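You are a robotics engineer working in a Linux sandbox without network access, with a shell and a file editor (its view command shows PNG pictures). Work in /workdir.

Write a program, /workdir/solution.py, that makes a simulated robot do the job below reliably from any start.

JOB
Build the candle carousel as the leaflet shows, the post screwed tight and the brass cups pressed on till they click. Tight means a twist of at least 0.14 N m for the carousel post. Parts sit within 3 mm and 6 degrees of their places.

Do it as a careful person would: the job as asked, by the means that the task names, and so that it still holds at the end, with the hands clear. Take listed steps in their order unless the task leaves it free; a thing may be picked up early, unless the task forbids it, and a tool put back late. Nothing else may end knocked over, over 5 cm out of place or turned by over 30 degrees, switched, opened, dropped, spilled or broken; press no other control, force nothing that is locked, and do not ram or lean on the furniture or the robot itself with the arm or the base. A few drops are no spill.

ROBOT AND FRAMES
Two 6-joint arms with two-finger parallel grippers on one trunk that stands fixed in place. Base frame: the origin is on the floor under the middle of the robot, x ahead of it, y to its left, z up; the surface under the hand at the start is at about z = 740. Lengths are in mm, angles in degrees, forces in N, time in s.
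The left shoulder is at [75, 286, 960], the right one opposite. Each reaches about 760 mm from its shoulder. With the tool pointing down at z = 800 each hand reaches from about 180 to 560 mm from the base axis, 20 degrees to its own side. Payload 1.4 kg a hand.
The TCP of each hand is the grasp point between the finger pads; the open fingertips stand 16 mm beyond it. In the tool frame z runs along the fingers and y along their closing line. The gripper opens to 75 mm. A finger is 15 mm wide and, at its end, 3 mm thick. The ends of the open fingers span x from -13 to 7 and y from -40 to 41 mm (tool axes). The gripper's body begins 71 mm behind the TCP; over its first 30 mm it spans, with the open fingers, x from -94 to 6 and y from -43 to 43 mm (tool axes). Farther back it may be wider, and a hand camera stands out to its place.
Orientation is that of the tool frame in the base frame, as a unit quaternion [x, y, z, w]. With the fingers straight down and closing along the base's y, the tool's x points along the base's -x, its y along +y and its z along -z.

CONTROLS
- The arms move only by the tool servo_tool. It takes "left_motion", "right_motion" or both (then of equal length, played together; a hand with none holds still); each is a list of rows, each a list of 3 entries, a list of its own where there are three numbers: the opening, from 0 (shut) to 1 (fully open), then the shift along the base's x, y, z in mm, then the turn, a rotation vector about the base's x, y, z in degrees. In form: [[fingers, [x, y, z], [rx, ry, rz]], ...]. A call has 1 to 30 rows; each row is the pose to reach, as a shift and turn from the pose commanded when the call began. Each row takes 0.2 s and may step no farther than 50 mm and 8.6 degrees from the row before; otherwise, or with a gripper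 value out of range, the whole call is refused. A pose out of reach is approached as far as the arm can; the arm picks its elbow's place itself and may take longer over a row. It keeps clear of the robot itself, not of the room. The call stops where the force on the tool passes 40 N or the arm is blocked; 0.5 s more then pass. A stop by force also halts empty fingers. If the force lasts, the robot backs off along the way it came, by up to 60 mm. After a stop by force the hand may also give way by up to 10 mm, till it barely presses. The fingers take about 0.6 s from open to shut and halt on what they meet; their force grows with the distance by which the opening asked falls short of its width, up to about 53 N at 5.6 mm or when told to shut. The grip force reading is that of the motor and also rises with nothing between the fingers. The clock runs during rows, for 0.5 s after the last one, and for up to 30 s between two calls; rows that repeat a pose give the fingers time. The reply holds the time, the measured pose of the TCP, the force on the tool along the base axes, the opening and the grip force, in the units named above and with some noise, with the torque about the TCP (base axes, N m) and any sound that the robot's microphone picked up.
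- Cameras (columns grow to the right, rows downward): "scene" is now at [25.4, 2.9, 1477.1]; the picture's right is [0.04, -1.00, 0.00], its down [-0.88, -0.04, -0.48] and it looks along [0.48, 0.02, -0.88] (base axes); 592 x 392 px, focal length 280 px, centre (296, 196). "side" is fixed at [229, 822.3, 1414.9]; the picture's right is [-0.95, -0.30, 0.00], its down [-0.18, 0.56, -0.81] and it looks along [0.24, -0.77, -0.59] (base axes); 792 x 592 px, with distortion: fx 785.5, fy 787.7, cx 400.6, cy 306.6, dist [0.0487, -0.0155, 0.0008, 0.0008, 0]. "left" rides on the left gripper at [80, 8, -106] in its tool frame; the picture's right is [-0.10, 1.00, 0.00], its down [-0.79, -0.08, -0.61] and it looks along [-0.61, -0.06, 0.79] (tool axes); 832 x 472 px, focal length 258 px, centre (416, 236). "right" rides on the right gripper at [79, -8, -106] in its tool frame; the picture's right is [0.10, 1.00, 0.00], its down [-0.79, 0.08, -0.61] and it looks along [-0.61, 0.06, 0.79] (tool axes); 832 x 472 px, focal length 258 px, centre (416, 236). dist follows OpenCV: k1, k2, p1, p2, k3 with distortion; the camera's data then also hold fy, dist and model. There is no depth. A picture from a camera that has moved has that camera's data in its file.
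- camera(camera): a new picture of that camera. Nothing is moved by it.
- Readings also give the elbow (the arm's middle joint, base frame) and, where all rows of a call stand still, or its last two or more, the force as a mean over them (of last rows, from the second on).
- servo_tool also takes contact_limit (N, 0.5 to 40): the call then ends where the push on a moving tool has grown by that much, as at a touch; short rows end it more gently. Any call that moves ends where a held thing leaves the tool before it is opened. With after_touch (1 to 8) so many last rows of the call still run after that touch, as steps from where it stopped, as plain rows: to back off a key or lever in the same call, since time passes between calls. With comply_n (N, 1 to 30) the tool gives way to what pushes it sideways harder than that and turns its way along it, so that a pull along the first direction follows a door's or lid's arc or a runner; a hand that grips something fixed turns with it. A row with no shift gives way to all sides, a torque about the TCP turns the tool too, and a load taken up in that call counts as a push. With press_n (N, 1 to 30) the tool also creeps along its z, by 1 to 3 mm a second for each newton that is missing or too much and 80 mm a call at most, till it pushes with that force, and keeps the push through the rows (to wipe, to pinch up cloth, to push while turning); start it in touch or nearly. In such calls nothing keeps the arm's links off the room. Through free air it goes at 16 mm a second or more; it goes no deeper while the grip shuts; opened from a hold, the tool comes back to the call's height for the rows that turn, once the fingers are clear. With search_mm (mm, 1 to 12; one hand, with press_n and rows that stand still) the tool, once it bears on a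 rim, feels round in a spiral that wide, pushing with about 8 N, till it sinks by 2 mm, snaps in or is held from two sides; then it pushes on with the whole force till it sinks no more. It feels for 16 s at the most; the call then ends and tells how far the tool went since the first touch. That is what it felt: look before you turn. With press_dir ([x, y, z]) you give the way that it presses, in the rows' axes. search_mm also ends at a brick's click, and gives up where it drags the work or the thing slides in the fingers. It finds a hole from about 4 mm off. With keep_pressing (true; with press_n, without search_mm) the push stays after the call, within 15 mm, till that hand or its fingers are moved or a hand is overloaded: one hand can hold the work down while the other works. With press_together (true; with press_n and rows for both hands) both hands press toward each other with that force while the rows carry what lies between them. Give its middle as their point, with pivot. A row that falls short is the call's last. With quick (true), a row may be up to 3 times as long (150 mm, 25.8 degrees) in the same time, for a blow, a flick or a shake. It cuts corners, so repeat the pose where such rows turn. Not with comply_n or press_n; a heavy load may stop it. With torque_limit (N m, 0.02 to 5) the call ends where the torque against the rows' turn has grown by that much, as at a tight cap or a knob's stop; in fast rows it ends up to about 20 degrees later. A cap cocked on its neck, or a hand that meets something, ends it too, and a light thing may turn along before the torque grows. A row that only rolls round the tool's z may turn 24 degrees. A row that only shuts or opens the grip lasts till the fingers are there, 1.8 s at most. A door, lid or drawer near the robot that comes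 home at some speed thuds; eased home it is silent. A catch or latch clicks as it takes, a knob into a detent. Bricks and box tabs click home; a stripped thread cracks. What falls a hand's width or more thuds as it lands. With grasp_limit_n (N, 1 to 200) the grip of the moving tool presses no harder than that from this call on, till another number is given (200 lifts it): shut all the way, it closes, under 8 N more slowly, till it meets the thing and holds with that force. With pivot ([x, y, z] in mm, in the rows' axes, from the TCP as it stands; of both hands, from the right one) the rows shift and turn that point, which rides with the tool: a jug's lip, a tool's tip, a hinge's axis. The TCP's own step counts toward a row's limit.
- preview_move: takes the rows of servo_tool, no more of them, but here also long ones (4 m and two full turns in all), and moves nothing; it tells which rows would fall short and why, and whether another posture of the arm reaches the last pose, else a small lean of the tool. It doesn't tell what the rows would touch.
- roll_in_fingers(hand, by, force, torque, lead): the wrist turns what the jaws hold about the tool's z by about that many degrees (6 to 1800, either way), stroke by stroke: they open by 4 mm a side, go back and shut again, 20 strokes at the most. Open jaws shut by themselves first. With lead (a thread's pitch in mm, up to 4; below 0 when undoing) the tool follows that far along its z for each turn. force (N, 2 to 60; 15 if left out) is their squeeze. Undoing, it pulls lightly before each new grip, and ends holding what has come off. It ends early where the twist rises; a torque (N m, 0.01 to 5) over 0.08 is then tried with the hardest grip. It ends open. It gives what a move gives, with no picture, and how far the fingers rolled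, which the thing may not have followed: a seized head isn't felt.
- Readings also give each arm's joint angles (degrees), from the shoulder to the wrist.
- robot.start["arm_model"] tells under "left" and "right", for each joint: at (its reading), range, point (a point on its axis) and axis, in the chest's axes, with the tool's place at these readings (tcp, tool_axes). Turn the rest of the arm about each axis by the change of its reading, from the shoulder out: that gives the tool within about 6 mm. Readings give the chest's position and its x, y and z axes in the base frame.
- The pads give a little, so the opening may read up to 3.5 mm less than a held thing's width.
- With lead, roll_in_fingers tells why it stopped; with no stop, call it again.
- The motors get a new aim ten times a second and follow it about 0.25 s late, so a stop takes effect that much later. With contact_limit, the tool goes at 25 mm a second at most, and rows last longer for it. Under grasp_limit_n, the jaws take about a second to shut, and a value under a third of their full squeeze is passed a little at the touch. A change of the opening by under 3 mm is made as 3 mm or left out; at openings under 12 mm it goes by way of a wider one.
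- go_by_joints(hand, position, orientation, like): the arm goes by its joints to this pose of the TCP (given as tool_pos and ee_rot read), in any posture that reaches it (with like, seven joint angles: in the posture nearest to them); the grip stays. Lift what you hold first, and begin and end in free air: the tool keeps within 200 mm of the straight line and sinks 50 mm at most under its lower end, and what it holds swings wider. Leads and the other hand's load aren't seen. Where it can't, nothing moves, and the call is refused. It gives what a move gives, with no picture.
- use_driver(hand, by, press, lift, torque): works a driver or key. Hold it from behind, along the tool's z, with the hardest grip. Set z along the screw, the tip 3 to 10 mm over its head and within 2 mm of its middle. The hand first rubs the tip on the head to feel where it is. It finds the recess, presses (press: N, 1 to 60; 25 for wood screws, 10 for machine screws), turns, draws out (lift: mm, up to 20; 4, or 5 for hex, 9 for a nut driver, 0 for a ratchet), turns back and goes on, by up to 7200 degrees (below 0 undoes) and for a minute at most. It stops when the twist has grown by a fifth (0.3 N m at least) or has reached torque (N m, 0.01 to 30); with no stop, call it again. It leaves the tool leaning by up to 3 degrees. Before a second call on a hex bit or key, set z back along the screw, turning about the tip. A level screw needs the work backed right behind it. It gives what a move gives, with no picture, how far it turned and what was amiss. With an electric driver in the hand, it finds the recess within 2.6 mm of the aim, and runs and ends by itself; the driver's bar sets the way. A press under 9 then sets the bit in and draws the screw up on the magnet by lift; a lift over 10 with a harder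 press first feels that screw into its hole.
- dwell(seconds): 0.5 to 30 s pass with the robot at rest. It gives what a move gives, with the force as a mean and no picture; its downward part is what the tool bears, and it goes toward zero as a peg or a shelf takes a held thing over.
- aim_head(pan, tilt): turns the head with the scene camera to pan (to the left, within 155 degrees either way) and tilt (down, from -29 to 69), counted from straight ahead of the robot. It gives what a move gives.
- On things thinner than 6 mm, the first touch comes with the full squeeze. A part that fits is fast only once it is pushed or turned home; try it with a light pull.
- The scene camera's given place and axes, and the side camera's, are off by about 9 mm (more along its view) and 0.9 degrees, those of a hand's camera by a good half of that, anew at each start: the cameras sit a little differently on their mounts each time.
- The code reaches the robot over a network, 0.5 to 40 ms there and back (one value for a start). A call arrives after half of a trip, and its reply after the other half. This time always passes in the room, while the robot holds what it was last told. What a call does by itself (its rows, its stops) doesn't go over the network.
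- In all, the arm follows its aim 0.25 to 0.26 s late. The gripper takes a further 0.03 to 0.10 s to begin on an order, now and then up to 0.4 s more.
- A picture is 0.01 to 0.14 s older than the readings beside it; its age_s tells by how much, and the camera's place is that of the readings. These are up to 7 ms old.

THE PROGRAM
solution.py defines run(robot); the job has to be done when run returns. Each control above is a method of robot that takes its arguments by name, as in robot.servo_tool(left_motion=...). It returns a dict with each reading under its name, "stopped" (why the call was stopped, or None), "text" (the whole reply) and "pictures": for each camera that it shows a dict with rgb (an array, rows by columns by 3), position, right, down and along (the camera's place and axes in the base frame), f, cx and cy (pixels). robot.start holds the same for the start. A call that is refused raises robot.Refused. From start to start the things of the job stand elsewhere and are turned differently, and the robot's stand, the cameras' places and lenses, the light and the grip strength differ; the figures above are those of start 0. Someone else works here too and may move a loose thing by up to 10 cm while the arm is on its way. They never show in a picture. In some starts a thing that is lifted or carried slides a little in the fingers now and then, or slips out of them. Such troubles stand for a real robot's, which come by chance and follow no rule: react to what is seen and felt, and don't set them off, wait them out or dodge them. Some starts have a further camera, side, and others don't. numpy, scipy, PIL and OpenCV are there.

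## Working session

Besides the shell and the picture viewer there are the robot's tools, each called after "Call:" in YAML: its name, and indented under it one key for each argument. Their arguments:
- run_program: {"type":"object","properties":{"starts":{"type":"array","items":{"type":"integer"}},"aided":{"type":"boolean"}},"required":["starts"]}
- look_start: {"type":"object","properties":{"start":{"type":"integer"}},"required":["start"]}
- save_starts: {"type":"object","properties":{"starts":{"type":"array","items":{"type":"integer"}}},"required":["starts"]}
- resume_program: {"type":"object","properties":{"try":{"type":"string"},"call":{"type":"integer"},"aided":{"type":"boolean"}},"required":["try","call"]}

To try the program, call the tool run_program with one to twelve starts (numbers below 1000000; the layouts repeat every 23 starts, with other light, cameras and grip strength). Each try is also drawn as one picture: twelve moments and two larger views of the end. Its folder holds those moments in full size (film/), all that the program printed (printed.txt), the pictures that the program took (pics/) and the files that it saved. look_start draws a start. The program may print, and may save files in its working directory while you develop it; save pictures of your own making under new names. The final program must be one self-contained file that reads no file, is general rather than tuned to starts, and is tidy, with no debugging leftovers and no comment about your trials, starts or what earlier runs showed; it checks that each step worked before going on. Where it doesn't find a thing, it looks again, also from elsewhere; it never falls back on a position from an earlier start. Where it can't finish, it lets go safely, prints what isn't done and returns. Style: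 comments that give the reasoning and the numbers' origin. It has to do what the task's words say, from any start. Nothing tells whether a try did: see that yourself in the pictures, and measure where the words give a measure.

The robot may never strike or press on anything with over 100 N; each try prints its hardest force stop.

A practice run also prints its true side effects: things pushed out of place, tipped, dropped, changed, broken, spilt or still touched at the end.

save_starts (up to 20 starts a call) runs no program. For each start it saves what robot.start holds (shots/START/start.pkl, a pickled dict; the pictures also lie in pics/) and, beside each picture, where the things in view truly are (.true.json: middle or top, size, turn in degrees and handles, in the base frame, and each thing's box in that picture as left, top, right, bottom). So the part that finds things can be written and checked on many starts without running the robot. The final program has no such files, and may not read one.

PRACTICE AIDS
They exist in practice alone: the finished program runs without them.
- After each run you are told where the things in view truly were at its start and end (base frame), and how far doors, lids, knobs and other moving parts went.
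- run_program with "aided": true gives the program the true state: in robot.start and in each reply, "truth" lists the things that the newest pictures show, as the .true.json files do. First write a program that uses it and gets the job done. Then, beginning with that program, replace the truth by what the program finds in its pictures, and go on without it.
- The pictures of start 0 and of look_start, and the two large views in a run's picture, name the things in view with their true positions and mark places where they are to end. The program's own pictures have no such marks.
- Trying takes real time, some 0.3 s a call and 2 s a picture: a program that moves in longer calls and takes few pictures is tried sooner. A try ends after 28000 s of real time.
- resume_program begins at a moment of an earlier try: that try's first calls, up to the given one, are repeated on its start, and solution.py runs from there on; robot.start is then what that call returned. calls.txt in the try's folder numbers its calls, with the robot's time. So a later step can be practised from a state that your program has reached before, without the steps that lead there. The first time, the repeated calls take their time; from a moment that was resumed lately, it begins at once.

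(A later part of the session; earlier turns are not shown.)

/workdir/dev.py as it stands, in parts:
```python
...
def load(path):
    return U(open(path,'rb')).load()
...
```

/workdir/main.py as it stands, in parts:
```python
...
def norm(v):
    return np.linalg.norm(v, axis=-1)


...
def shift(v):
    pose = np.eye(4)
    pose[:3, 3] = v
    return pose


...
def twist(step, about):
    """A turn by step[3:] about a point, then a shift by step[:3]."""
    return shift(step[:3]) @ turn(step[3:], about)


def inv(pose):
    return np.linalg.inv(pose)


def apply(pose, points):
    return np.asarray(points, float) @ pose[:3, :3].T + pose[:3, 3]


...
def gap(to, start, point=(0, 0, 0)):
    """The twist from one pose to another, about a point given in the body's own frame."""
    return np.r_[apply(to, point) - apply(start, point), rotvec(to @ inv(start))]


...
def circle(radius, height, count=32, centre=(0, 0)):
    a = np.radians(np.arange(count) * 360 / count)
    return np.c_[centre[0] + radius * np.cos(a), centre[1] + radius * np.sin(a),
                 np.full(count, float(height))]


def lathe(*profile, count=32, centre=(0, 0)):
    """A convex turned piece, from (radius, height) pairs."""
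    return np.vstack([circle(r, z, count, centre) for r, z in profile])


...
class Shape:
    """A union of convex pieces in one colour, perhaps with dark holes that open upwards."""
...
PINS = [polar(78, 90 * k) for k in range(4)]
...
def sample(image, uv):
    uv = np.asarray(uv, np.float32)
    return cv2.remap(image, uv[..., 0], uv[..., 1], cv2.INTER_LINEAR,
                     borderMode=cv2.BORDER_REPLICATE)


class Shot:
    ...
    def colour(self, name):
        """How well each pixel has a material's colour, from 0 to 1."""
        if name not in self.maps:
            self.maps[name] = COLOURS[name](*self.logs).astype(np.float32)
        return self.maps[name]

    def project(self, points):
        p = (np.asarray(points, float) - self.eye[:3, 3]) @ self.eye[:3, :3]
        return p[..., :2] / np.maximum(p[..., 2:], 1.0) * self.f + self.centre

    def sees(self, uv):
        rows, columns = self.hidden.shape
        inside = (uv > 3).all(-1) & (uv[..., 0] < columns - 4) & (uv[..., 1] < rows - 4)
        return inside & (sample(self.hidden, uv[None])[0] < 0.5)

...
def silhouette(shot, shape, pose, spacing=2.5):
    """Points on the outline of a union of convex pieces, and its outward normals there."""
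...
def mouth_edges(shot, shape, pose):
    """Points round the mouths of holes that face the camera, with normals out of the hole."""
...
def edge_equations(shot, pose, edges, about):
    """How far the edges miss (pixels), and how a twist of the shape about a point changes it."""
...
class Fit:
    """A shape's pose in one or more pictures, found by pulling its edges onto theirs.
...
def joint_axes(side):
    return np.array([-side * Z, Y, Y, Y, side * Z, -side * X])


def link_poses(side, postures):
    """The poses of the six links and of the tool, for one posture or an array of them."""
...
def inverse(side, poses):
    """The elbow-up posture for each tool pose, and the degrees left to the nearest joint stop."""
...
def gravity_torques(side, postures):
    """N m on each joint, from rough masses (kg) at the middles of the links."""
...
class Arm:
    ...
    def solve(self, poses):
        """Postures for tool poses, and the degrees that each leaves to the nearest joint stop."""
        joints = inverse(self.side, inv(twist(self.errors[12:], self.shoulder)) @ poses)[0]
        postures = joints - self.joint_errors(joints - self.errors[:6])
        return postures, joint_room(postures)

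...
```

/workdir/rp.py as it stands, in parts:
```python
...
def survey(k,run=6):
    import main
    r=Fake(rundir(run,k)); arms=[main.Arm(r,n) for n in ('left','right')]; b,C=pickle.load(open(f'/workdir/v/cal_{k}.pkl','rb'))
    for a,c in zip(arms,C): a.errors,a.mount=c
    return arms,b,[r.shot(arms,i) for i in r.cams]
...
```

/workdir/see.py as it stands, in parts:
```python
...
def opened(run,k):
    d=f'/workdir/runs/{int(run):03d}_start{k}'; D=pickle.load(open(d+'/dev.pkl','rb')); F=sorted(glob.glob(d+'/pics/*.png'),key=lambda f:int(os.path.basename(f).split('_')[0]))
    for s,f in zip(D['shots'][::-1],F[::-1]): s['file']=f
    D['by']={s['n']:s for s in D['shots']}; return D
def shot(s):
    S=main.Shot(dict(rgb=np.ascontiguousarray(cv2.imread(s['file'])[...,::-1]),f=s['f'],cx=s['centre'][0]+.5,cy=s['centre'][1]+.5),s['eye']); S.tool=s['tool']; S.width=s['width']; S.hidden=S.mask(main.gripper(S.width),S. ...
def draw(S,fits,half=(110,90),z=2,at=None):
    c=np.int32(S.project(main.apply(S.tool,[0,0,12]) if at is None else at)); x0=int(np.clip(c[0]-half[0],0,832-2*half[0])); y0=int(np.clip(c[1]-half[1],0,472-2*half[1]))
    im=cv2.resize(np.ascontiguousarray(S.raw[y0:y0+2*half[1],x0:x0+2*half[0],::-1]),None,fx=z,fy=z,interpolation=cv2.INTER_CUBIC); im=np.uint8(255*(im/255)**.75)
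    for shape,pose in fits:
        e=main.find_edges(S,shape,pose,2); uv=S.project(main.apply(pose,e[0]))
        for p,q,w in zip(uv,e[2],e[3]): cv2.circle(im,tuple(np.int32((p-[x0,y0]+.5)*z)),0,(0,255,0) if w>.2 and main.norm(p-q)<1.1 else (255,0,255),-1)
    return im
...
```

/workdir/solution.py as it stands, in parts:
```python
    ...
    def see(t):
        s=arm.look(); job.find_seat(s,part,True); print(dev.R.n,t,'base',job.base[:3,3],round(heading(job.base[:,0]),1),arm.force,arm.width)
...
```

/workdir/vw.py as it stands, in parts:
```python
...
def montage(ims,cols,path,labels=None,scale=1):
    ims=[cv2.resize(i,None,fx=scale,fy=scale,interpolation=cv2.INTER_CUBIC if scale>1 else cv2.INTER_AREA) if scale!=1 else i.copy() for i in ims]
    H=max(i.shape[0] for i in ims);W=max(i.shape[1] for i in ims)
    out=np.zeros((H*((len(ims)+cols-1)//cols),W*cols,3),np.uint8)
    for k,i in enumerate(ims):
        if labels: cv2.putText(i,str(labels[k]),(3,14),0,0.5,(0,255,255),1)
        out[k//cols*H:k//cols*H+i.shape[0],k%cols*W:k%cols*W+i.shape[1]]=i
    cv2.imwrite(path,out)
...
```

```bash
cd /workdir && cat exp1.py; echo ------; cat exp2.py; echo -----; cat solution.py; echo ------; cat see.py lg.py t.py t2.py truth.py; ls runs; cat resume.txt
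```

```text
import sys; sys.path.insert(0,'/workdir')
from main import *
import dev,traceback
def run(robot):
  job,resumed=dev.begin(robot,Hands)
  try:
    if not resumed: job.first_look(); dev.mark(job)
    print(dev.R.n,job.base[:3,3],{n:len(job.loose(n)) for n in KINDS})
    for name,homes,depth,force in (('tree',[shift([*h,10]) for h in HOLES],10,6),('cup',[shift([*h,20]) for h in PINS],6.2,8),('post',[shift(20*Z)],14,5)):
      for it in range(1 if name=='post' else 2):
        leg=min((Leg(job.arms,p,[job.base@h for h in homes],job.room(p)) for p in job.loose(name)),key=lambda l:l.cost)
        arm,part=leg.arm,leg.part; job.take(leg); home=homes.pop(leg.seat); target=job.bring(leg,home,depth)
        def show(t): print(' ',dev.R.n,t,gap(arm.pose,target(0)),arm.force,arm.width,arm.reply['stopped'],arm.reply['text'].split('\n')[0][:150])
        print(name,arm.name,leg.choice); show('over'); dev.mark(job)
        arm.send([arm.aim]*5,press_n=force,press_dir=[0,0,-1]); show('press'); s=arm.look(); job.feel_held(s,part); job.find_seat(s,part,False); show('seen')
        if name=='cup':
            arm.grip(0,200)
            for f in (15,30): arm.send([arm.aim]*8,press_n=f,press_dir=[0,0,-1]); show(f); print([l for l in arm.reply['text'].split('\n') if 'sound' in l.lower() or 'click' in l])
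        if name=='post': job.leg=None; job.cur=(arm,part); dev.mark(job); print(arm.reply['text']); break
        arm.grip(leg.grasp.width+10); arm.move(lifted(arm.pose,15)); s=arm.look(); part.home=home; job.set_base(job.base); f=Fit([s],part.shape,part.pose,[3,3,4,3,3,1]); print('  after',gap(f.pose,part.pose),f.share); arm.move(lifted(arm.pose,25))
  except Exception: traceback.print_exc(file=sys.stdout)
  finally: dev.save()
------
import sys; sys.path.insert(0,'/workdir')
from main import *
import dev,traceback
def run(robot):
  job,resumed=dev.begin(robot,Hands)
  try:
    if not resumed: job.first_look(); dev.mark(job)
    home=shift(20*Z); depth=14
    p=job.loose('post')[0]; leg=Leg(job.arms,p,[job.base@home],job.room(p))
    arm,part=leg.arm,leg.part; job.take(leg); target=job.bring(leg,home,depth); job.cur=leg; dev.mark(job); print('over',dev.R.n)
    def see(t):
        s=arm.look(); job.find_seat(s,part,False); f=Fit([s],POST,job.base@home,[2,2,10,2,2,1],(12,8,5,3,2),start=s.tool@part.held if t=='press' else None)
        print(dev.R.n,t,'post',gap(f.pose,job.base@home),round(f.share,2),'base',job.base[:2,3],round(heading(job.base[:,0]),1),arm.force,arm.moment,[l for l in arm.reply['text'].split('\n') if 'heard' in l],arm.reply['stopped'])
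    arm.send([arm.aim]*8,press_n=6,press_dir=[0,0,-1]); see('press'); dev.mark(job)
    axis=job.base[:3,3]; t0=arm.pose; A=np.arange(-180,181,5.); Q,sl=arm.solve(np.array([turn(a*Z,axis)@t0 for a in A])); ok=sl>4; i=36; lo=i;hi=i
    while lo>0 and ok[lo-1]: lo-=1
    while hi<72 and ok[hi+1]: hi+=1
    print('range',A[lo],A[hi]); at=i
    for k in range(7):
        Q=arm.solve(np.array([shift((arm.pose[2,3]-t0[2,3])*Z)@turn(a*Z,axis)@t0 for a in A]))[0]
        arm.follow(Q[lo:at+1][::-1],.8,press_n=6,press_dir=[0,0,-1]); see('turned')
        arm.send([arm.aim]*3,press_n=1,press_dir=[0,0,-1]); arm.grip(28); arm.follow(Q[lo:hi+1]); at=hi; arm.grip(0,25); dev.mark(job)
  except Exception: traceback.print_exc(file=sys.stdout)
  finally: dev.save()
-----
import sys; sys.path.insert(0,'/workdir')
from main import *
import dev,traceback
def run(robot):
  job,resumed=dev.begin(robot,Hands)
  try:
    leg=job.cur; arm,part=leg.arm,leg.part; home=shift(20*Z); high=0
    def see(t):
        s=arm.look(); job.find_seat(s,part,True); print(dev.R.n,t,'base',job.base[:3,3],round(heading(job.base[:,0]),1),arm.force,arm.width)
    A=np.arange(-180,181,4.)
    def arc(dz=0): return arm.solve(np.array([shift([*job.base[:2,3],job.base[2,3]+20+high+dz])@turn(a*Z)@leg.grasp.pose for a in A]))
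    arm.send([shift(8*Z)@arm.aim]); arm.grip(45)
    Q,sl=arc(); at=np.abs(Q-arm.posture).sum(1).argmin(); arm.follow(Q[at:55]); see('back'); Q,sl=arc(); arm.settle(arm.tool(Q[54]),(1,1,2)); arm.grip(0,200)
    arm.send([arm.aim]*8,press_n=15,press_dir=[0,0,-1]); arm.aim=arm.tool(Q[54]); arm.aim=forward(arm.side,Q[54])
    for i in range(54,30,-2):
        st=arm.send(forward(arm.side,Q[[i-1,i-2]])); print(A[i-2],round(heading((inv(forward(arm.side,Q[54]))@arm.reading)[:,0])),arm.moment,arm.force,st,[l for l in arm.reply['text'].split('\n') if 'heard' in l])
        if i%6==0: see('')
  except Exception: traceback.print_exc(file=sys.stdout)
  finally: dev.save()
------
"development only: python see.py RUN START n1 n2 .. -> v/a.png with overlays; no numbers lists the shots"
import sys,glob,pickle,os,cv2,numpy as np,main,vw
np.set_printoptions(precision=1,suppress=True,linewidth=190)
def opened(run,k):
    d=f'/workdir/runs/{int(run):03d}_start{k}'; D=pickle.load(open(d+'/dev.pkl','rb')); F=sorted(glob.glob(d+'/pics/*.png'),key=lambda f:int(os.path.basename(f).split('_')[0]))
    for s,f in zip(D['shots'][::-1],F[::-1]): s['file']=f
    D['by']={s['n']:s for s in D['shots']}; return D
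def shot(s):
    S=main.Shot(dict(rgb=np.ascontiguousarray(cv2.imread(s['file'])[...,::-1]),f=s['f'],cx=s['centre'][0]+.5,cy=s['centre'][1]+.5),s['eye']); S.tool=s['tool']; S.width=s['width']; S.hidden=S.mask(main.gripper(S.width),S.tool,2).astype(np.float32); return S
def draw(S,fits,half=(110,90),z=2,at=None):
    c=np.int32(S.project(main.apply(S.tool,[0,0,12]) if at is None else at)); x0=int(np.clip(c[0]-half[0],0,832-2*half[0])); y0=int(np.clip(c[1]-half[1],0,472-2*half[1]))
    im=cv2.resize(np.ascontiguousarray(S.raw[y0:y0+2*half[1],x0:x0+2*half[0],::-1]),None,fx=z,fy=z,interpolation=cv2.INTER_CUBIC); im=np.uint8(255*(im/255)**.75)
    for shape,pose in fits:
        e=main.find_edges(S,shape,pose,2); uv=S.project(main.apply(pose,e[0]))
        for p,q,w in zip(uv,e[2],e[3]): cv2.circle(im,tuple(np.int32((p-[x0,y0]+.5)*z)),0,(0,255,0) if w>.2 and main.norm(p-q)<1.1 else (255,0,255),-1)
    return im
if __name__=='__main__':
    o=dict(a.split('=') for a in sys.argv[1:] if '=' in a); A=[a for a in sys.argv[1:] if '=' not in a]; ims=[]; lab=[]
    if len(A)==2:
        for s in opened(*A)['shots']:
            if s['tag']!='pictures': print(s['n'],s['arm'][0],s['tag'],*['%s %.2f/%d %s'%(f['shape'],f['share'],f['count'],main.gap(f['pose'],f['prior'])) for f in s['fits']])
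        sys.exit()
    k=A[1]
    for a in A[2:]:
        if ':' in a: k,a=a.split(':')
        s=opened(A[0],k)['by'][int(a)]; last={f['shape']:f for f in s['fits']}; h=int(o.get('h',90))
        ims.append(draw(shot(s),[] if 'raw' in o else [(getattr(main,n),f['pose']) for n,f in last.items() if n!='?'],(min(int(h*1.2),416),min(h,236)),float(o.get('z',2)))); lab.append(f'{k}:{a}')
    vw.montage(ims,int(o.get('c',3)),'v/a.png',lab)
"development only: python lg.py RUN START from to"
import sys,see,numpy as np,main
D=see.opened(*sys.argv[1:3]); a,b=map(int,sys.argv[3:5])
for n,name,k,r in D['log']:
    if a<=n<=b and name!='camera':
        h=k.get('hand') or ('left' if 'left_motion' in k else 'right'); rows=k.get(h+'_motion'); extra=[l for l in r['text'].split('\n') if not l.startswith(('left_','right_','left j','right j','clock','chest','head'))]
        print(n,h[0],name[:5] if not rows else '%dx o%.0f %s'%(len(rows),rows[-1][0]*75,np.array(rows[-1][1])),{x:v for x,v in k.items() if 'motion' not in x and x not in('press_dir','hand')} or '','t%.1f'%r['clock'],np.array(r[h+'_tool_pos']),'F',np.array(r[h+'_contact_force']),'Mz',r[h+'_moment'][2],'w',r[h+'_gripper_width'],' | '.join(extra)[:int(sys.argv[5]) if len(sys.argv)>5 else 200])
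from main import *
import rp,vw,pickle,time,sys,os
for k in map(int,sys.argv[1:]):
    arms,base,shots=rp.survey(k)
    P=pickle.load(open(f'v/parts_{k}.pkl','rb'))
    parts=[Part(KINDS[n],f[0]) for n in P for f in P[n][:KINDS[n].count]]
    for p in parts:
        if p.kind.round and abs(p.pose[2,2])>.9: p.pose=p.kind.resting(Z,0,apply(p.pose,p.shape.middle)[:2],6*(p.kind.name=='candle'))
    clutter,bare=map_clutter(shots,[(BASE,base)]+[(p.shape,p.pose) for p in parts]); print('start',k,base[:2,3],len(clutter))
    homes=dict(post=[shift(20*Z)],tree=[shift([*h,10]) for h in HOLES],cup=[shift([*h,20]) for h in PINS],candle=[shift([*h,29]) for h in PINS],hub=[shift(146*Z)],vane=[shift(146*Z)@s@shift([19.5,0,31]) for s in SLOTS])
    for n,H in homes.items():
        H=list(H); t=time.time(); out=[]
        for it in range(20):
            if not H: break
            loose=[p for p in parts if p.kind.name==n and p.home is None]; seats=[base@h for h in H]
            rooms=[Room(clutter,base,[q for q in parts if q is not p]) for p in loose]
            legs=[Leg(arms,p,seats,r) for p,r in zip(loose,rooms)]; leg=min(legs,key=lambda l:l.cost)
            if leg.cost>5:
                for p,r in zip(loose,rooms):
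                    leg=min(leg,Leg(arms,p,seats,r,*resting_places(p.kind,p,r,bare)),key=lambda l:l.cost)
                    if leg.cost<9: break
            if leg.cost>99: out.append('FAIL %s'%[p.pose[:2,3].round() for p in loose]+str([s[:3,3].round() for s in seats])); break
            out.append('%s%d%s%.1f'%(leg.arm.name[0],leg.choice%len(GRASPS[n]),'>' if leg.seat is None else '=',leg.cost)); leg.part.pose=leg.goal
            if leg.seat is not None: leg.part.home=H.pop(leg.seat)
        print(' ',n,'%.0fs'%(time.time()-t),*out)
from main import *
import rp,truth
arms,_,_=rp.survey(0)
for a in arms: a.errors=Arm.TYPICAL
homes=dict(post=[shift(20*Z)],tree=[shift([*h,10]) for h in HOLES],cup=[shift([*h,20]) for h in PINS],candle=[shift([*h,29]) for h in PINS],hub=[shift(146*Z)])
for k in range(23):
    t=[t for t in truth.truth(k) if 'base' in t['name']][0]
    if k==0: print(t)
    yaw=t.get('turn',0); base=shift([*t['centre'][:2],TABLE])@turn(yaw*Z); parts=[]; o=''
    for n,H in homes.items():
        new=[Part(KINDS[n],base@h) for h in H]
        c=[[stances(a,KINDS[n],[p.pose],Room(np.zeros((0,3)),base,parts+[q for q in new if q is not p]))[0].min() for a in arms] for p in new]; parts+=new
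        o+=' %s %.1f'%(n,np.min(c,axis=1).max())
    V=[base@shift(146*Z)@turn(a*Z)@shift([19.5,0,31]) for a in range(0,360,15)]
    c=[stances(a,KINDS['vane'],V,Room(np.zeros((0,3)),base,parts))[0].min(1) for a in arms]
    print(k,t['centre'][:2],yaw,o,*[''.join('.' if x>9 else str(int(x)) for x in cc) for cc in c])
import json,glob
def truth(i):
    seen={}
    for f in glob.glob(f'/workdir/shots/{i}/pics/*.true.json'):
        d=json.load(open(f))
        for k,v in d.items():
            if isinstance(v,list):
                for t in v:
                    seen[(t['name'],tuple(t.get('centre',t.get('top',[]))))]=t
    return sorted(seen.values(),key=lambda t:t['name'])
003_start0
004_start0
005_start0
006_start0
006_start12
006_start19
006_start3
006_start4
006_start8
007_start0
007_start3
008_start3
009_start3
010_start3
011_start3
012_start3
013_start3
014_start3
015_start3
014_start3 186
```

View /workdir/start0/pics/000_scene.png

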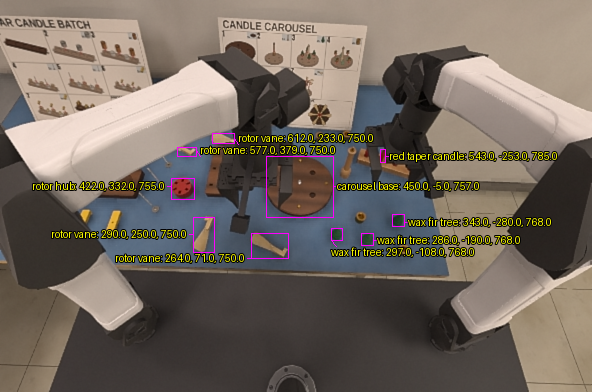

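Call:
resume_program:
  try: "014_start3"
  call: 186

```text
start 3: the program ran to its end; ended at 311 s after 23 calls; force stops 0; side effects: cr post is still touched; picture: runs/016_start3/film.png
truly, at the start (base frame, mm): carousel base middle [384.0, -41.0, 757.0], turned -90.0 degrees; red taper candle middle [467.0, -265.0, 785.0], turned -88.0 degrees; wax fir tree middle [224.0, -106.0, 768.0], turned -147.0 degrees; red taper candle middle [469.0, -310.0, 785.0], turned -88.0 degrees; wax fir tree middle [536.0, -315.0, 768.0], turned -125.0 degrees; red taper candle middle [471.0, -355.0, 785.0], turned -88.0 degrees; wax fir tree middle [328.0, -180.0, 768.0], turned 99.0 degrees; red taper candle middle [472.0, -400.0, 785.0], turned -88.0 degrees; wax fir tree middle [368.0, -295.0, 768.0], turned 103.0 degrees; rotor hub middle [298.0, 212.0, 755.0], turned -80.0 degrees; rotor vane middle [424.0, 291.0, 750.0], turned -41.0 degrees; rotor vane middle [203.0, -41.0, 750.0], turned 158.0 degrees; rotor vane middle [546.0, 97.0, 750.0], turned 80.0 degrees; rotor vane middle [384.0, 128.0, 764.0], turned -90.0 degrees; rotor vane middle [440.0, 128.0, 764.0], turned -90.0 degrees; rotor vane middle [562.0, 265.0, 750.0], turned -157.0 degrees
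truly, at the end (base frame, mm): carousel base middle [392.0, -47.0, 757.0], turned -147.0 degrees; red taper candle middle [467.0, -265.0, 785.0], turned -88.0 degrees; wax fir tree middle [224.0, -106.0, 768.0], turned -147.0 degrees; red taper candle middle [469.0, -310.0, 785.0], turned -88.0 degrees; wax fir tree middle [536.0, -315.0, 768.0], turned -125.0 degrees; red taper candle middle [471.0, -355.0, 785.0], turned -88.0 degrees; wax fir tree middle [328.0, -180.0, 768.0], turned 99.0 degrees; red taper candle middle [472.0, -400.0, 785.0], turned -88.0 degrees; wax fir tree middle [368.0, -295.0, 768.0], turned 103.0 degrees; rotor hub middle [298.0, 212.0, 755.0], turned -80.0 degrees; rotor vane middle [424.0, 291.0, 750.0], turned -41.0 degrees; rotor vane middle [203.0, -41.0, 750.0], turned 158.0 degrees; rotor vane middle [546.0, 97.0, 750.0], turned 80.0 degrees; rotor vane middle [384.0, 128.0, 764.0], turned -90.0 degrees; rotor vane middle [440.0, 128.0, 764.0], turned -90.0 degrees; rotor vane middle [562.0, 265.0, 750.0], turned -157.0 degrees
190 back base [380.8 -41.9 739.8] -5.0 [0.2 0.7 0.1] 45.2
28.0 4 [-0.  -0.1  0.5] [-2.3 -0.9 10.8] None []
195  base [380.7 -42.2 739. ] -4.9 [-2.3 -0.9 10.8] 18.4
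20.0 11 [ 0.1 -0.3  0.6] [-6.2 -5.7  9.9] None []
12.0 18 [-0.1  0.1  0.5] [-2.2 -1.4  7.6] None []
4.0 26 [-0.1  0.   0.6] [-0.5 -1.   8.3] None []
199  base [385.1 -37.2 739.1] -18.0 [-0.5 -1.   8.3] 18.0
-4.0 34 [-0.3 -0.1  0.4] [-3.1 -1.7  7.1] None []
-12.0 41 [-0.2  0.1  0.5] [ 1.4 -0.2  6.9] None []
-20.0 49 [-0.1  0.2  0.5] [-1.4 -2.5  5.1] None []
203  base [389.9 -36.4 738.8] -17.8 [-1.4 -2.5  5.1] 18.0
-28.0 56 [-0.2 -0.1  0.4] [-1.9 -2.   5.5] None []
-36.0 63 [-0.1 -0.1  0.4] [-0.3 -2.8  7.4] None []
-44.0 70 [-0.2  0.   0.4] [ 0.1 -1.7  5.8] None []
207  base [390.9 -43.1 739. ] -19.3 [ 0.1 -1.7  5.8] 17.9
-52.0 77 [-0.1  0.   0.5] [-1.4 -3.3  6.3] None []
-60.0 85 [-0.2  0.4  0.3] [ 1.6 -2.1  6.2] None []
```

```bash
cd /workdir && ls v | head -50; cat vw.py rp.py
```

```text
a.png
b.png
cal0.pkl
cal_0.pkl
cal_12.pkl
cal_19.pkl
cal_3.pkl
cal_4.pkl
cal_8.pkl
out4.pkl
parts_0.pkl
parts_12.pkl
parts_19.pkl
parts_3.pkl
parts_4.pkl
parts_8.pkl
poses4.pkl
poses4b.pkl
poses4c.pkl
scene0.png
scene1.png
side0.png
side1.png
sight.pkl
import cv2,numpy as np,glob,pickle,json,sys
def montage(ims,cols,path,labels=None,scale=1):
    ims=[cv2.resize(i,None,fx=scale,fy=scale,interpolation=cv2.INTER_CUBIC if scale>1 else cv2.INTER_AREA) if scale!=1 else i.copy() for i in ims]
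    H=max(i.shape[0] for i in ims);W=max(i.shape[1] for i in ims)
    out=np.zeros((H*((len(ims)+cols-1)//cols),W*cols,3),np.uint8)
    for k,i in enumerate(ims):
        if labels: cv2.putText(i,str(labels[k]),(3,14),0,0.5,(0,255,255),1)
        out[k//cols*H:k//cols*H+i.shape[0],k%cols*W:k%cols*W+i.shape[1]]=i
    cv2.imwrite(path,out)
def rundir(r): return sorted(glob.glob(f'/workdir/runs/{int(r):03d}_*'))[0]
def load(r):
    d=rundir(r); L=pickle.load(open(d+'/log.pkl','rb'))
    F=sorted([f for f in glob.glob(d+'/pics/*.png') if not f.split('/')[-1].startswith('000_')],key=lambda f:int(f.split('/')[-1].split('_')[0]))
    for p,f in zip(L[::-1],F[::-1]): p['file']=f; assert p['cam'] in f.split('/')[-1]
    return L
def bgr(p): return cv2.imread(p['file'])
def camof(p): return np.array(p['position'],float),np.array([p['right'],p['down'],p['along']],float).T
def proj(p,X,cam=None):
    c,C=cam or camof(p); x=(np.atleast_2d(X)-c)@C
    return x[:,:2]/x[:,2:]*p['f']+[p['cx']-.5,p['cy']-.5]
def rect(p,im,cen,half,res,cam=None):
    g=np.arange(-half,half,res); X,Y=np.meshgrid(g,g)
    P=np.stack([cen[0]-Y,cen[1]-X,cen[2]+0*X],-1).reshape(-1,3)
    uv=proj(p,P,cam).reshape(len(g),len(g),2).astype(np.float32)
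    return cv2.remap(im,uv[...,0],uv[...,1],cv2.INTER_CUBIC)
"development only: loads recorded runs"
import pickle,glob,cv2,numpy as np,os
np.set_printoptions(precision=2,suppress=True,linewidth=190)
def rundir(r,k): return f'/workdir/runs/{int(r):03d}_start{k}'
class Fake:
    def __init__(s,d):
        s.d=d; s.log=pickle.load(open(d+'/rec.pkl','rb')); s.files=sorted(glob.glob(d+'/pics/*.png'),key=lambda f:int(os.path.basename(f).split('_')[0])); s.start=s.log[0][2]
        for c,p in s.start['pictures'].items():
            f=[f for f in s.files if f.endswith('_'+c+'.png')]
            if f: p['rgb']=cv2.imread(f[0])[...,::-1]
        s.cams=[i for i,l in enumerate(s.log) if l[0]=='camera']; s.file=dict(zip(s.cams[::-1],s.files[::-1]))
    def camera(s,camera):
        r=s.log[s.at][2]; p=dict(r['pictures'][camera]); p['rgb']=np.ascontiguousarray(cv2.imread(s.file[s.at])[...,::-1]); return dict(r,pictures={camera:p})
    def shot(s,arms,i):
        s.at=i; a=[a for a in arms if a.name==s.log[i][1]['camera']][0]
        a.note([l[2] for l in s.log[:i] if 'clock' in l[2] and a.name+'_tool_pos' in l[2]][-1]); sh=a.look(); sh.index=i; return sh
def survey(k,run=6):
    import main
    r=Fake(rundir(run,k)); arms=[main.Arm(r,n) for n in ('left','right')]; b,C=pickle.load(open(f'/workdir/v/cal_{k}.pkl','rb'))
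    for a,c in zip(arms,C): a.errors,a.mount=c
    return arms,b,[r.shot(arms,i) for i in r.cams]
PAL=dict(table=(120,60,0),green=(0,255,0),red=(0,0,255),brown=(30,60,120),beech=(255,0,255),birch=(255,255,255),brass=(0,255,255))
def classes(s): return np.uint8(np.clip(sum(s.colour(c)[...,None]*np.array(v) for c,v in PAL.items()),0,255))
```

```bash
cd /workdir && cat > k1.py <<'EOF'
import see,main,numpy as np,sys
from main import *
np.set_printoptions(precision=2,suppress=True,linewidth=190)
def jac(side,q):
    L=link_poses(side,q); p=L[6,:3,3]; ax=np.array([L[k,:3,:3]@a for k,a in enumerate(joint_axes(side))])
    return np.vstack([np.cross(ax,p-L[:6,:3,3]).T/1000,ax.T])
for run,k in ((7,0),(7,3)):
  D=see.opened(run,k)
  for h,side in (('left',1),('right',-1)):
    def rd(r):
        P=shift(r[h+'_tool_pos']); P[:3,:3]=Rotation.from_quat(r[h+'_ee_rot']).as_matrix(); return P
    import pickle
    st=pickle.load(open(f'shots/{k}/start.pkl','rb')); aim=rd(st); E=[];T=[];G=[]
    for n,name,kw,r in D['log']:
        if name!='servo_tool' or h+'_motion' not in kw: continue
        if 'press_n' in kw or r['stopped']: break
        row=kw[h+'_motion'][-1]; aim=twist(np.r_[row[1],row[2]],aim[:3,3])@aim
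        q=inverse(side,rd(r))[0]; qa=inverse(side,aim)[0]; E.append(qa-q); T.append(-jac(side,q).T@np.r_[r[h+'_contact_force'],r[h+'_moment']]); G.append(gravity_torques(side,q))
    E,T,G=map(np.array,(E,T,G)); print(run,k,h,len(E))
    for j in range(6):
        A=np.c_[T[:,j],G[:,j],np.ones(len(E))]; c=np.linalg.lstsq(A,E[:,j],rcond=None)[0]; print('  j',j,'deg/Nm,grav,off',c,'sd',E[:,j].std().round(2),'res',(E[:,j]-A@c).std().round(3),'tau sd',T[:,j].std().round(2))
EOF
python k1.py
```

```text
7 0 left 28
  j 0 deg/Nm,grav,off [ 0.04  0.   -0.02] sd 0.12 res 0.12 tau sd 0.23
  j 1 deg/Nm,grav,off [ 0.32 -0.   -0.02] sd 0.36 res 0.332 tau sd 0.45
  j 2 deg/Nm,grav,off [-0.22  1.2  -6.11] sd 0.63 res 0.535 tau sd 0.81
  j 3 deg/Nm,grav,off [ 0.16 -0.78  0.05] sd 0.4 res 0.342 tau sd 0.65
  j 4 deg/Nm,grav,off [-0.6  -0.32 -0.1 ] sd 0.22 res 0.207 tau sd 0.1
  j 5 deg/Nm,grav,off [ 1.48  3.26 -0.1 ] sd 0.21 res 0.165 tau sd 0.09
7 0 right 15
  j 0 deg/Nm,grav,off [-0.02  0.    0.05] sd 0.19 res 0.194 tau sd 0.49
  j 1 deg/Nm,grav,off [-0.18  0.11 -0.73] sd 0.52 res 0.364 tau sd 0.59
  j 2 deg/Nm,grav,off [ 0.09 -0.51  2.29] sd 0.71 res 0.687 tau sd 1.14
  j 3 deg/Nm,grav,off [0.02 0.24 0.15] sd 0.3 res 0.287 tau sd 0.87
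  j 4 deg/Nm,grav,off [-0.05 -0.45 -0.02] sd 0.24 res 0.23 tau sd 0.11
  j 5 deg/Nm,grav,off [ 0.84 -1.25 -0.16] sd 0.28 res 0.263 tau sd 0.11
7 3 left 13
  j 0 deg/Nm,grav,off [-0.    0.   -0.04] sd 0.13 res 0.127 tau sd 0.27
  j 1 deg/Nm,grav,off [-0.13  0.02 -0.05] sd 0.27 res 0.253 tau sd 0.5
  j 2 deg/Nm,grav,off [ 0.08 -0.41  1.88] sd 0.37 res 0.349 tau sd 1.12
  j 3 deg/Nm,grav,off [0.07 0.29 0.11] sd 0.24 res 0.214 tau sd 0.84
  j 4 deg/Nm,grav,off [ 0.25 -0.75 -0.05] sd 0.2 res 0.158 tau sd 0.11
  j 5 deg/Nm,grav,off [ 0.46 -7.13 -0.13] sd 0.22 res 0.201 tau sd 0.08
7 3 right 28
  j 0 deg/Nm,grav,off [-0.01  0.    0.11] sd 0.12 res 0.122 tau sd 0.22
  j 1 deg/Nm,grav,off [-0.08  0.01  0.04] sd 0.28 res 0.274 tau sd 0.42
  j 2 deg/Nm,grav,off [ 0.11  0.13 -0.65] sd 0.34 res 0.319 tau sd 0.86
  j 3 deg/Nm,grav,off [ 0.02 -0.03  0.11] sd 0.24 res 0.239 tau sd 0.64
  j 4 deg/Nm,grav,off [ 0.75 -0.41  0.08] sd 0.19 res 0.167 tau sd 0.08
  j 5 deg/Nm,grav,off [  0.46 -12.21   0.13] sd 0.25 res 0.219 tau sd 0.07
```

```bash
cd /workdir && python see.py 7 3 | sed -n 1,40p | cut -c1-200
```

```text
52 r take TREE 1.00/61 [ 0.2 -0.3 -2.2  0.  -0.1  3.9]
55 r take TREE 0.99/87 [ 0.8  0.2 -0.7 -0.1  0.  -0. ]
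63 r bring TREE 0.94/69 [-0.1 -0.1  0.6 -0.6  0.2  0. ] BASE 0.96/212 [-1.5 -0.9 -0.8  0.2 -0.1 -0. ]
68 r bring TREE 1.00/69 [-0.  -0.2  0.2  0.1 -0.1 -0. ] BASE 0.94/198 [-0.4  0.9  0.3  0.   0.   0. ]
71 r run TREE 1.00/72 [-0.2  0.1  0.4  0.7 -0.2  0. ] BASE 0.95/186 [-0.5 -0.1 -0.3  0.   0.1  0. ]
74 r run TREE 0.94/95 [ 1.2  0.5  3.5  0.3 -0.2 -0. ]
77 r take TREE 0.98/61 [ 2.5 -1.  -1.7 -0.  -0.1 -5.2]
80 r take TREE 0.99/89 [ 0.5  0.1 -0.7 -0.   0.1  0.7]
89 r bring TREE 0.99/68 [-0.   0.   0.3 -0.8  0.9 -0. ] BASE 0.81/145 [ 1.  -0.5  0.2 -0.  -0.2 -0.1]
95 r bring TREE 1.00/68 [-0.3 -0.2  0.2  0.1 -0.1  0. ] BASE 0.81/129 [ 0.3  0.6  0.6  0.1 -0.   0. ]
102 r run TREE 0.99/69 [-0.   0.1  0.5  0.7 -0.7  0. ] BASE 0.76/109 [-0.7 -0.1 -0.7  0.   0.1  0.1]
105 r run TREE 0.90/93 [ 1.3  1.2  3.  -0.5  0.5  0. ]
108 r take CUP 0.88/58 [-5.1 -4.1 -0.1  0.  -0.   0.1]
111 r take CUP 0.77/77 [-0.1 -0.  -0.8  0.   0.  -0.2]
120 r bring CUP 1.00/37 [-0.3 -0.6 -1.6  0.6 -0.8  0. ] BASE 0.63/139 [ 0.7 -0.8  0.  -0.2  0.1 -0.4]
126 r bring CUP 0.95/37 [-0.2  0.2  0.1  0.1 -0.   0. ] BASE 0.61/134 [-0.1  0.3  0.2 -0.   0.1  0. ]
130 r run CUP 1.00/37 [ 0.  -0.1  0.1  0.2 -0.1  0. ] BASE 0.61/130 [-0.4 -0.2 -0.4 -0.   0.   0. ]
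136 r run CUP 0.90/81 [-0.8 -1.1  3.1 -0.2 -0.  -0. ]
139 r take CUP 0.84/57 [-5.7  0.7  0.1 -0.  -0.  -1.1]
142 r take CUP 0.79/77 [-0.3 -0.  -0.6 -0.1  0.  -0.3]
150 r bring CUP 1.00/34 [ 0.3  0.1  0.2  0.8 -0.8 -0. ] BASE 0.68/234 [ 1.5 -0.1  0.4  0.2  0.   0.2]
156 r bring CUP 0.91/34 [ 0.1 -0.1  0.2  0.2 -0.3  0. ] BASE 0.76/211 [-0.5  0.1  0.3 -0.  -0.   0.1]
163 r run CUP 0.68/34 [-0.1  0.1  0.1 -0.1  0.1  0. ] BASE 0.73/215 [-0.7  0.6 -0.6 -0.   0.   0.1]
169 r run CUP 0.15/80 [ 2.2 -0.8  0.7 -1.5 -2.6 -0. ]
172 r take POST 0.10/126 [0.8 0.7 0.1 0.  0.  0. ]
```

```bash
cd /workdir && python see.py 7 3 120 150 139 136 h=60 z=4 c=2
```

```text
(no output)
```

View /workdir/v/a.png

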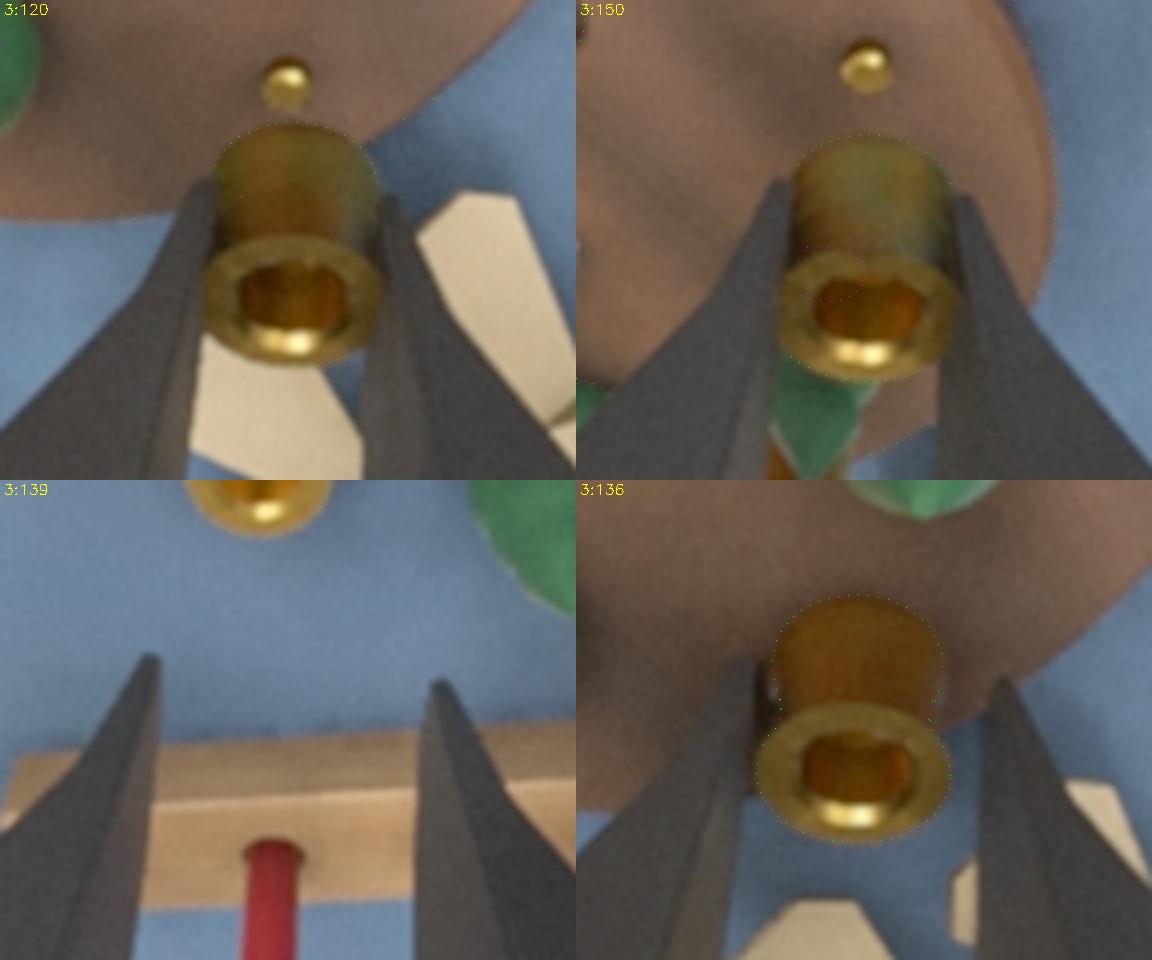

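```bash
cd /workdir && cat > pf.py <<'EOF'
"development only: fits a shape's sizes to (shot, pose) pairs; each pose may shift a little"
from main import *
np.set_printoptions(precision=2,suppress=True,linewidth=190)
def sizes(make,x0,cases,spread,sig,rounds=5,covered=None):
    x=np.array(x0,float); poses=[p for s,p in cases]
    for it in range(rounds):
        S=make(x); H=np.diag(1/np.array(sig,float)**2); g=H@(np.array(x0)-x); sh=[]
        for i,(shots,p0) in enumerate(cases):
            cov=covered[i] if covered else None
            f=Fit(shots,S,p0,spread,(4,3,2) if it<2 else (2,),start=poses[i],covered=cov); poses[i]=f.pose; sh.append(f.share)
            J=[];M=[];W=[];P=[]
            for s,e in zip(shots,f.edges):
                if not len(e[0]): continue
                miss,slope=edge_equations(s,f.pose,e,apply(f.pose,S.middle)); uv=s.project(apply(f.pose,e[0])); cols=[]
                def outline(S2):
                    a=[silhouette(s,S2,f.pose,.3)[0]] if S2.pieces else []
                    if S2.mouths is not None: a.append(mouth_edges(s,S2,f.pose)[0])
                    o=s.project(apply(f.pose,np.vstack(a))); k=cKDTree(o).query(uv)[1]; return ((o[k]-uv)*e[1]).sum(1)
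                for j in range(len(x)):
                    d=np.eye(len(x))[j]*.3; cols.append((outline(make(x+d))-outline(make(x-d)))/.6)
                J.append(np.array(cols).T); M.append(miss); W.append(e[3]/(1+(miss/.8)**2)**2/.5); P.append(slope)
            if not J: continue
            J,M,W,P=map(np.concatenate,(J,M,W,P)); K=np.diag(1/np.array(spread,float)**2); A=P.T*W@P+K; B=P.T*W@J
            H+=J.T*W@J-B.T@np.linalg.solve(A,B); g-=J.T@(W*M)
        x+=np.clip(np.linalg.solve(H,g),-1,1); print(x,np.sqrt(np.diag(inv(H))),np.mean(sh).round(2))
    return x,poses
EOF
cat > f3.py <<'EOF'
from pf import *
import see,vw
cases=[]
for k in (0,3):
    D=see.opened(7,k)
    for s in D['shots']:
        F=[f for f in s['fits'] if f['shape']=='BASE']
        if F and s['tag']=='bring' and s['n']<125:
            S=see.shot(s); b=F[-1]['pose']
            for p in PINS:
                P=b@shift([*p,20]); uv=S.project(apply(P,[[0,0,3]]))
                if S.sees(uv)[0] and sample(S.colour('brass'),uv[None])[0,0]>.3: cases.append(([S],P))
print(len(cases))
make=lambda x: Shape('brass',[lathe((x[0],0),(x[0],x[1]),(x[2],x[3]))])
x,P=sizes(make,[3.5,4,2.5,6],cases,[.7,.7,.05,.1,.1,.1],[2,2,2,2])
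ims=[see.draw(c[0][0],[(make(x),p)],(14,14),6,apply(p,[0,0,3])) for c,p in zip(cases,P)]
vw.montage(ims[:18],6,'v/a.png'); print(np.array([gap(p,c[1])[:2] for c,p in zip(cases,P)]).T)
EOF
python f3.py
```

```text
20
[3.6 4.5 3.1 6.3] [0.1 0.4 0.6 0.8] 0.67
[3.7 4.1 3.1 6.2] [0.1 0.5 0.2 0.2] 0.81
[3.8 3.8 3.1 6.1] [0.1 0.5 0.1 0.2] 0.84
[3.8 3.7 3.1 6.1] [0.  0.5 0.1 0.2] 0.85
[3.8 3.6 3.1 6.1] [0.  0.5 0.2 0.2] 0.85
[[ 0.1 -0.  -0.  -0.   0.2  0.1  0.1  0.1  0.4 -0.1  0.1  0.5 -0.3  0.2  0.4  0.1  0.4  0.1  0.3  0.1]
 [-0.1 -0.   0.1 -0.1 -0.  -0.1 -0.1 -0.   0.1 -0.1  0.   0.3 -0.   0.   0.1  0.3  0.1  0.2  0.1 -0. ]]
```

View /workdir/v/a.png

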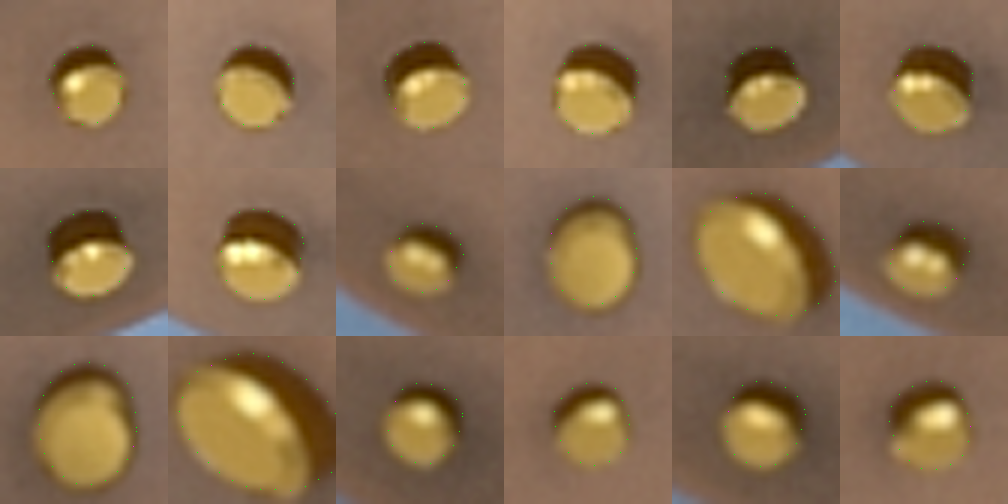

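```bash
cd /workdir && cat > f4.py <<'EOF'
from pf import *
import see,vw,rp,pickle
ims=[]
for k in (0,3,4):
    arms,base,shots=rp.survey(k); P=pickle.load(open(f'v/parts_{k}.pkl','rb'))
    for name,pt,half in (('post',[0,0,135],22),('hub',[0,0,25],40)):
        pose=P[name][0][0]; c=apply(pose,pt)
        S=sorted([s for s in shots if s.sees(s.project([c,c+15*Z])).all()],key=lambda s:norm(s.eye[:3,3]-c))[:2 if name=='post' else 1]
        for s in S:
            h=int(half*258/((c-s.eye[:3,3])@s.eye[:3,2])); im=see.draw(s,[],(h,h),100/h,c); u=s.project(c); x0=int(np.clip(int(u[0])-h,0,832-2*h)); y0=int(np.clip(int(u[1])-h,0,472-2*h))
            if name=='post':
                for z in (123.5,130,135,140,145,150): q=(s.project(apply(pose,[0,0,z]))-[x0,y0]+.5)*100/h; cv2.circle(im,tuple(np.int32(q)),1,(0,0,255),-1)
            ims.append(im)
vw.montage(ims,3,'v/a.png')
EOF
python f4.py
```

```text
(no output)
```

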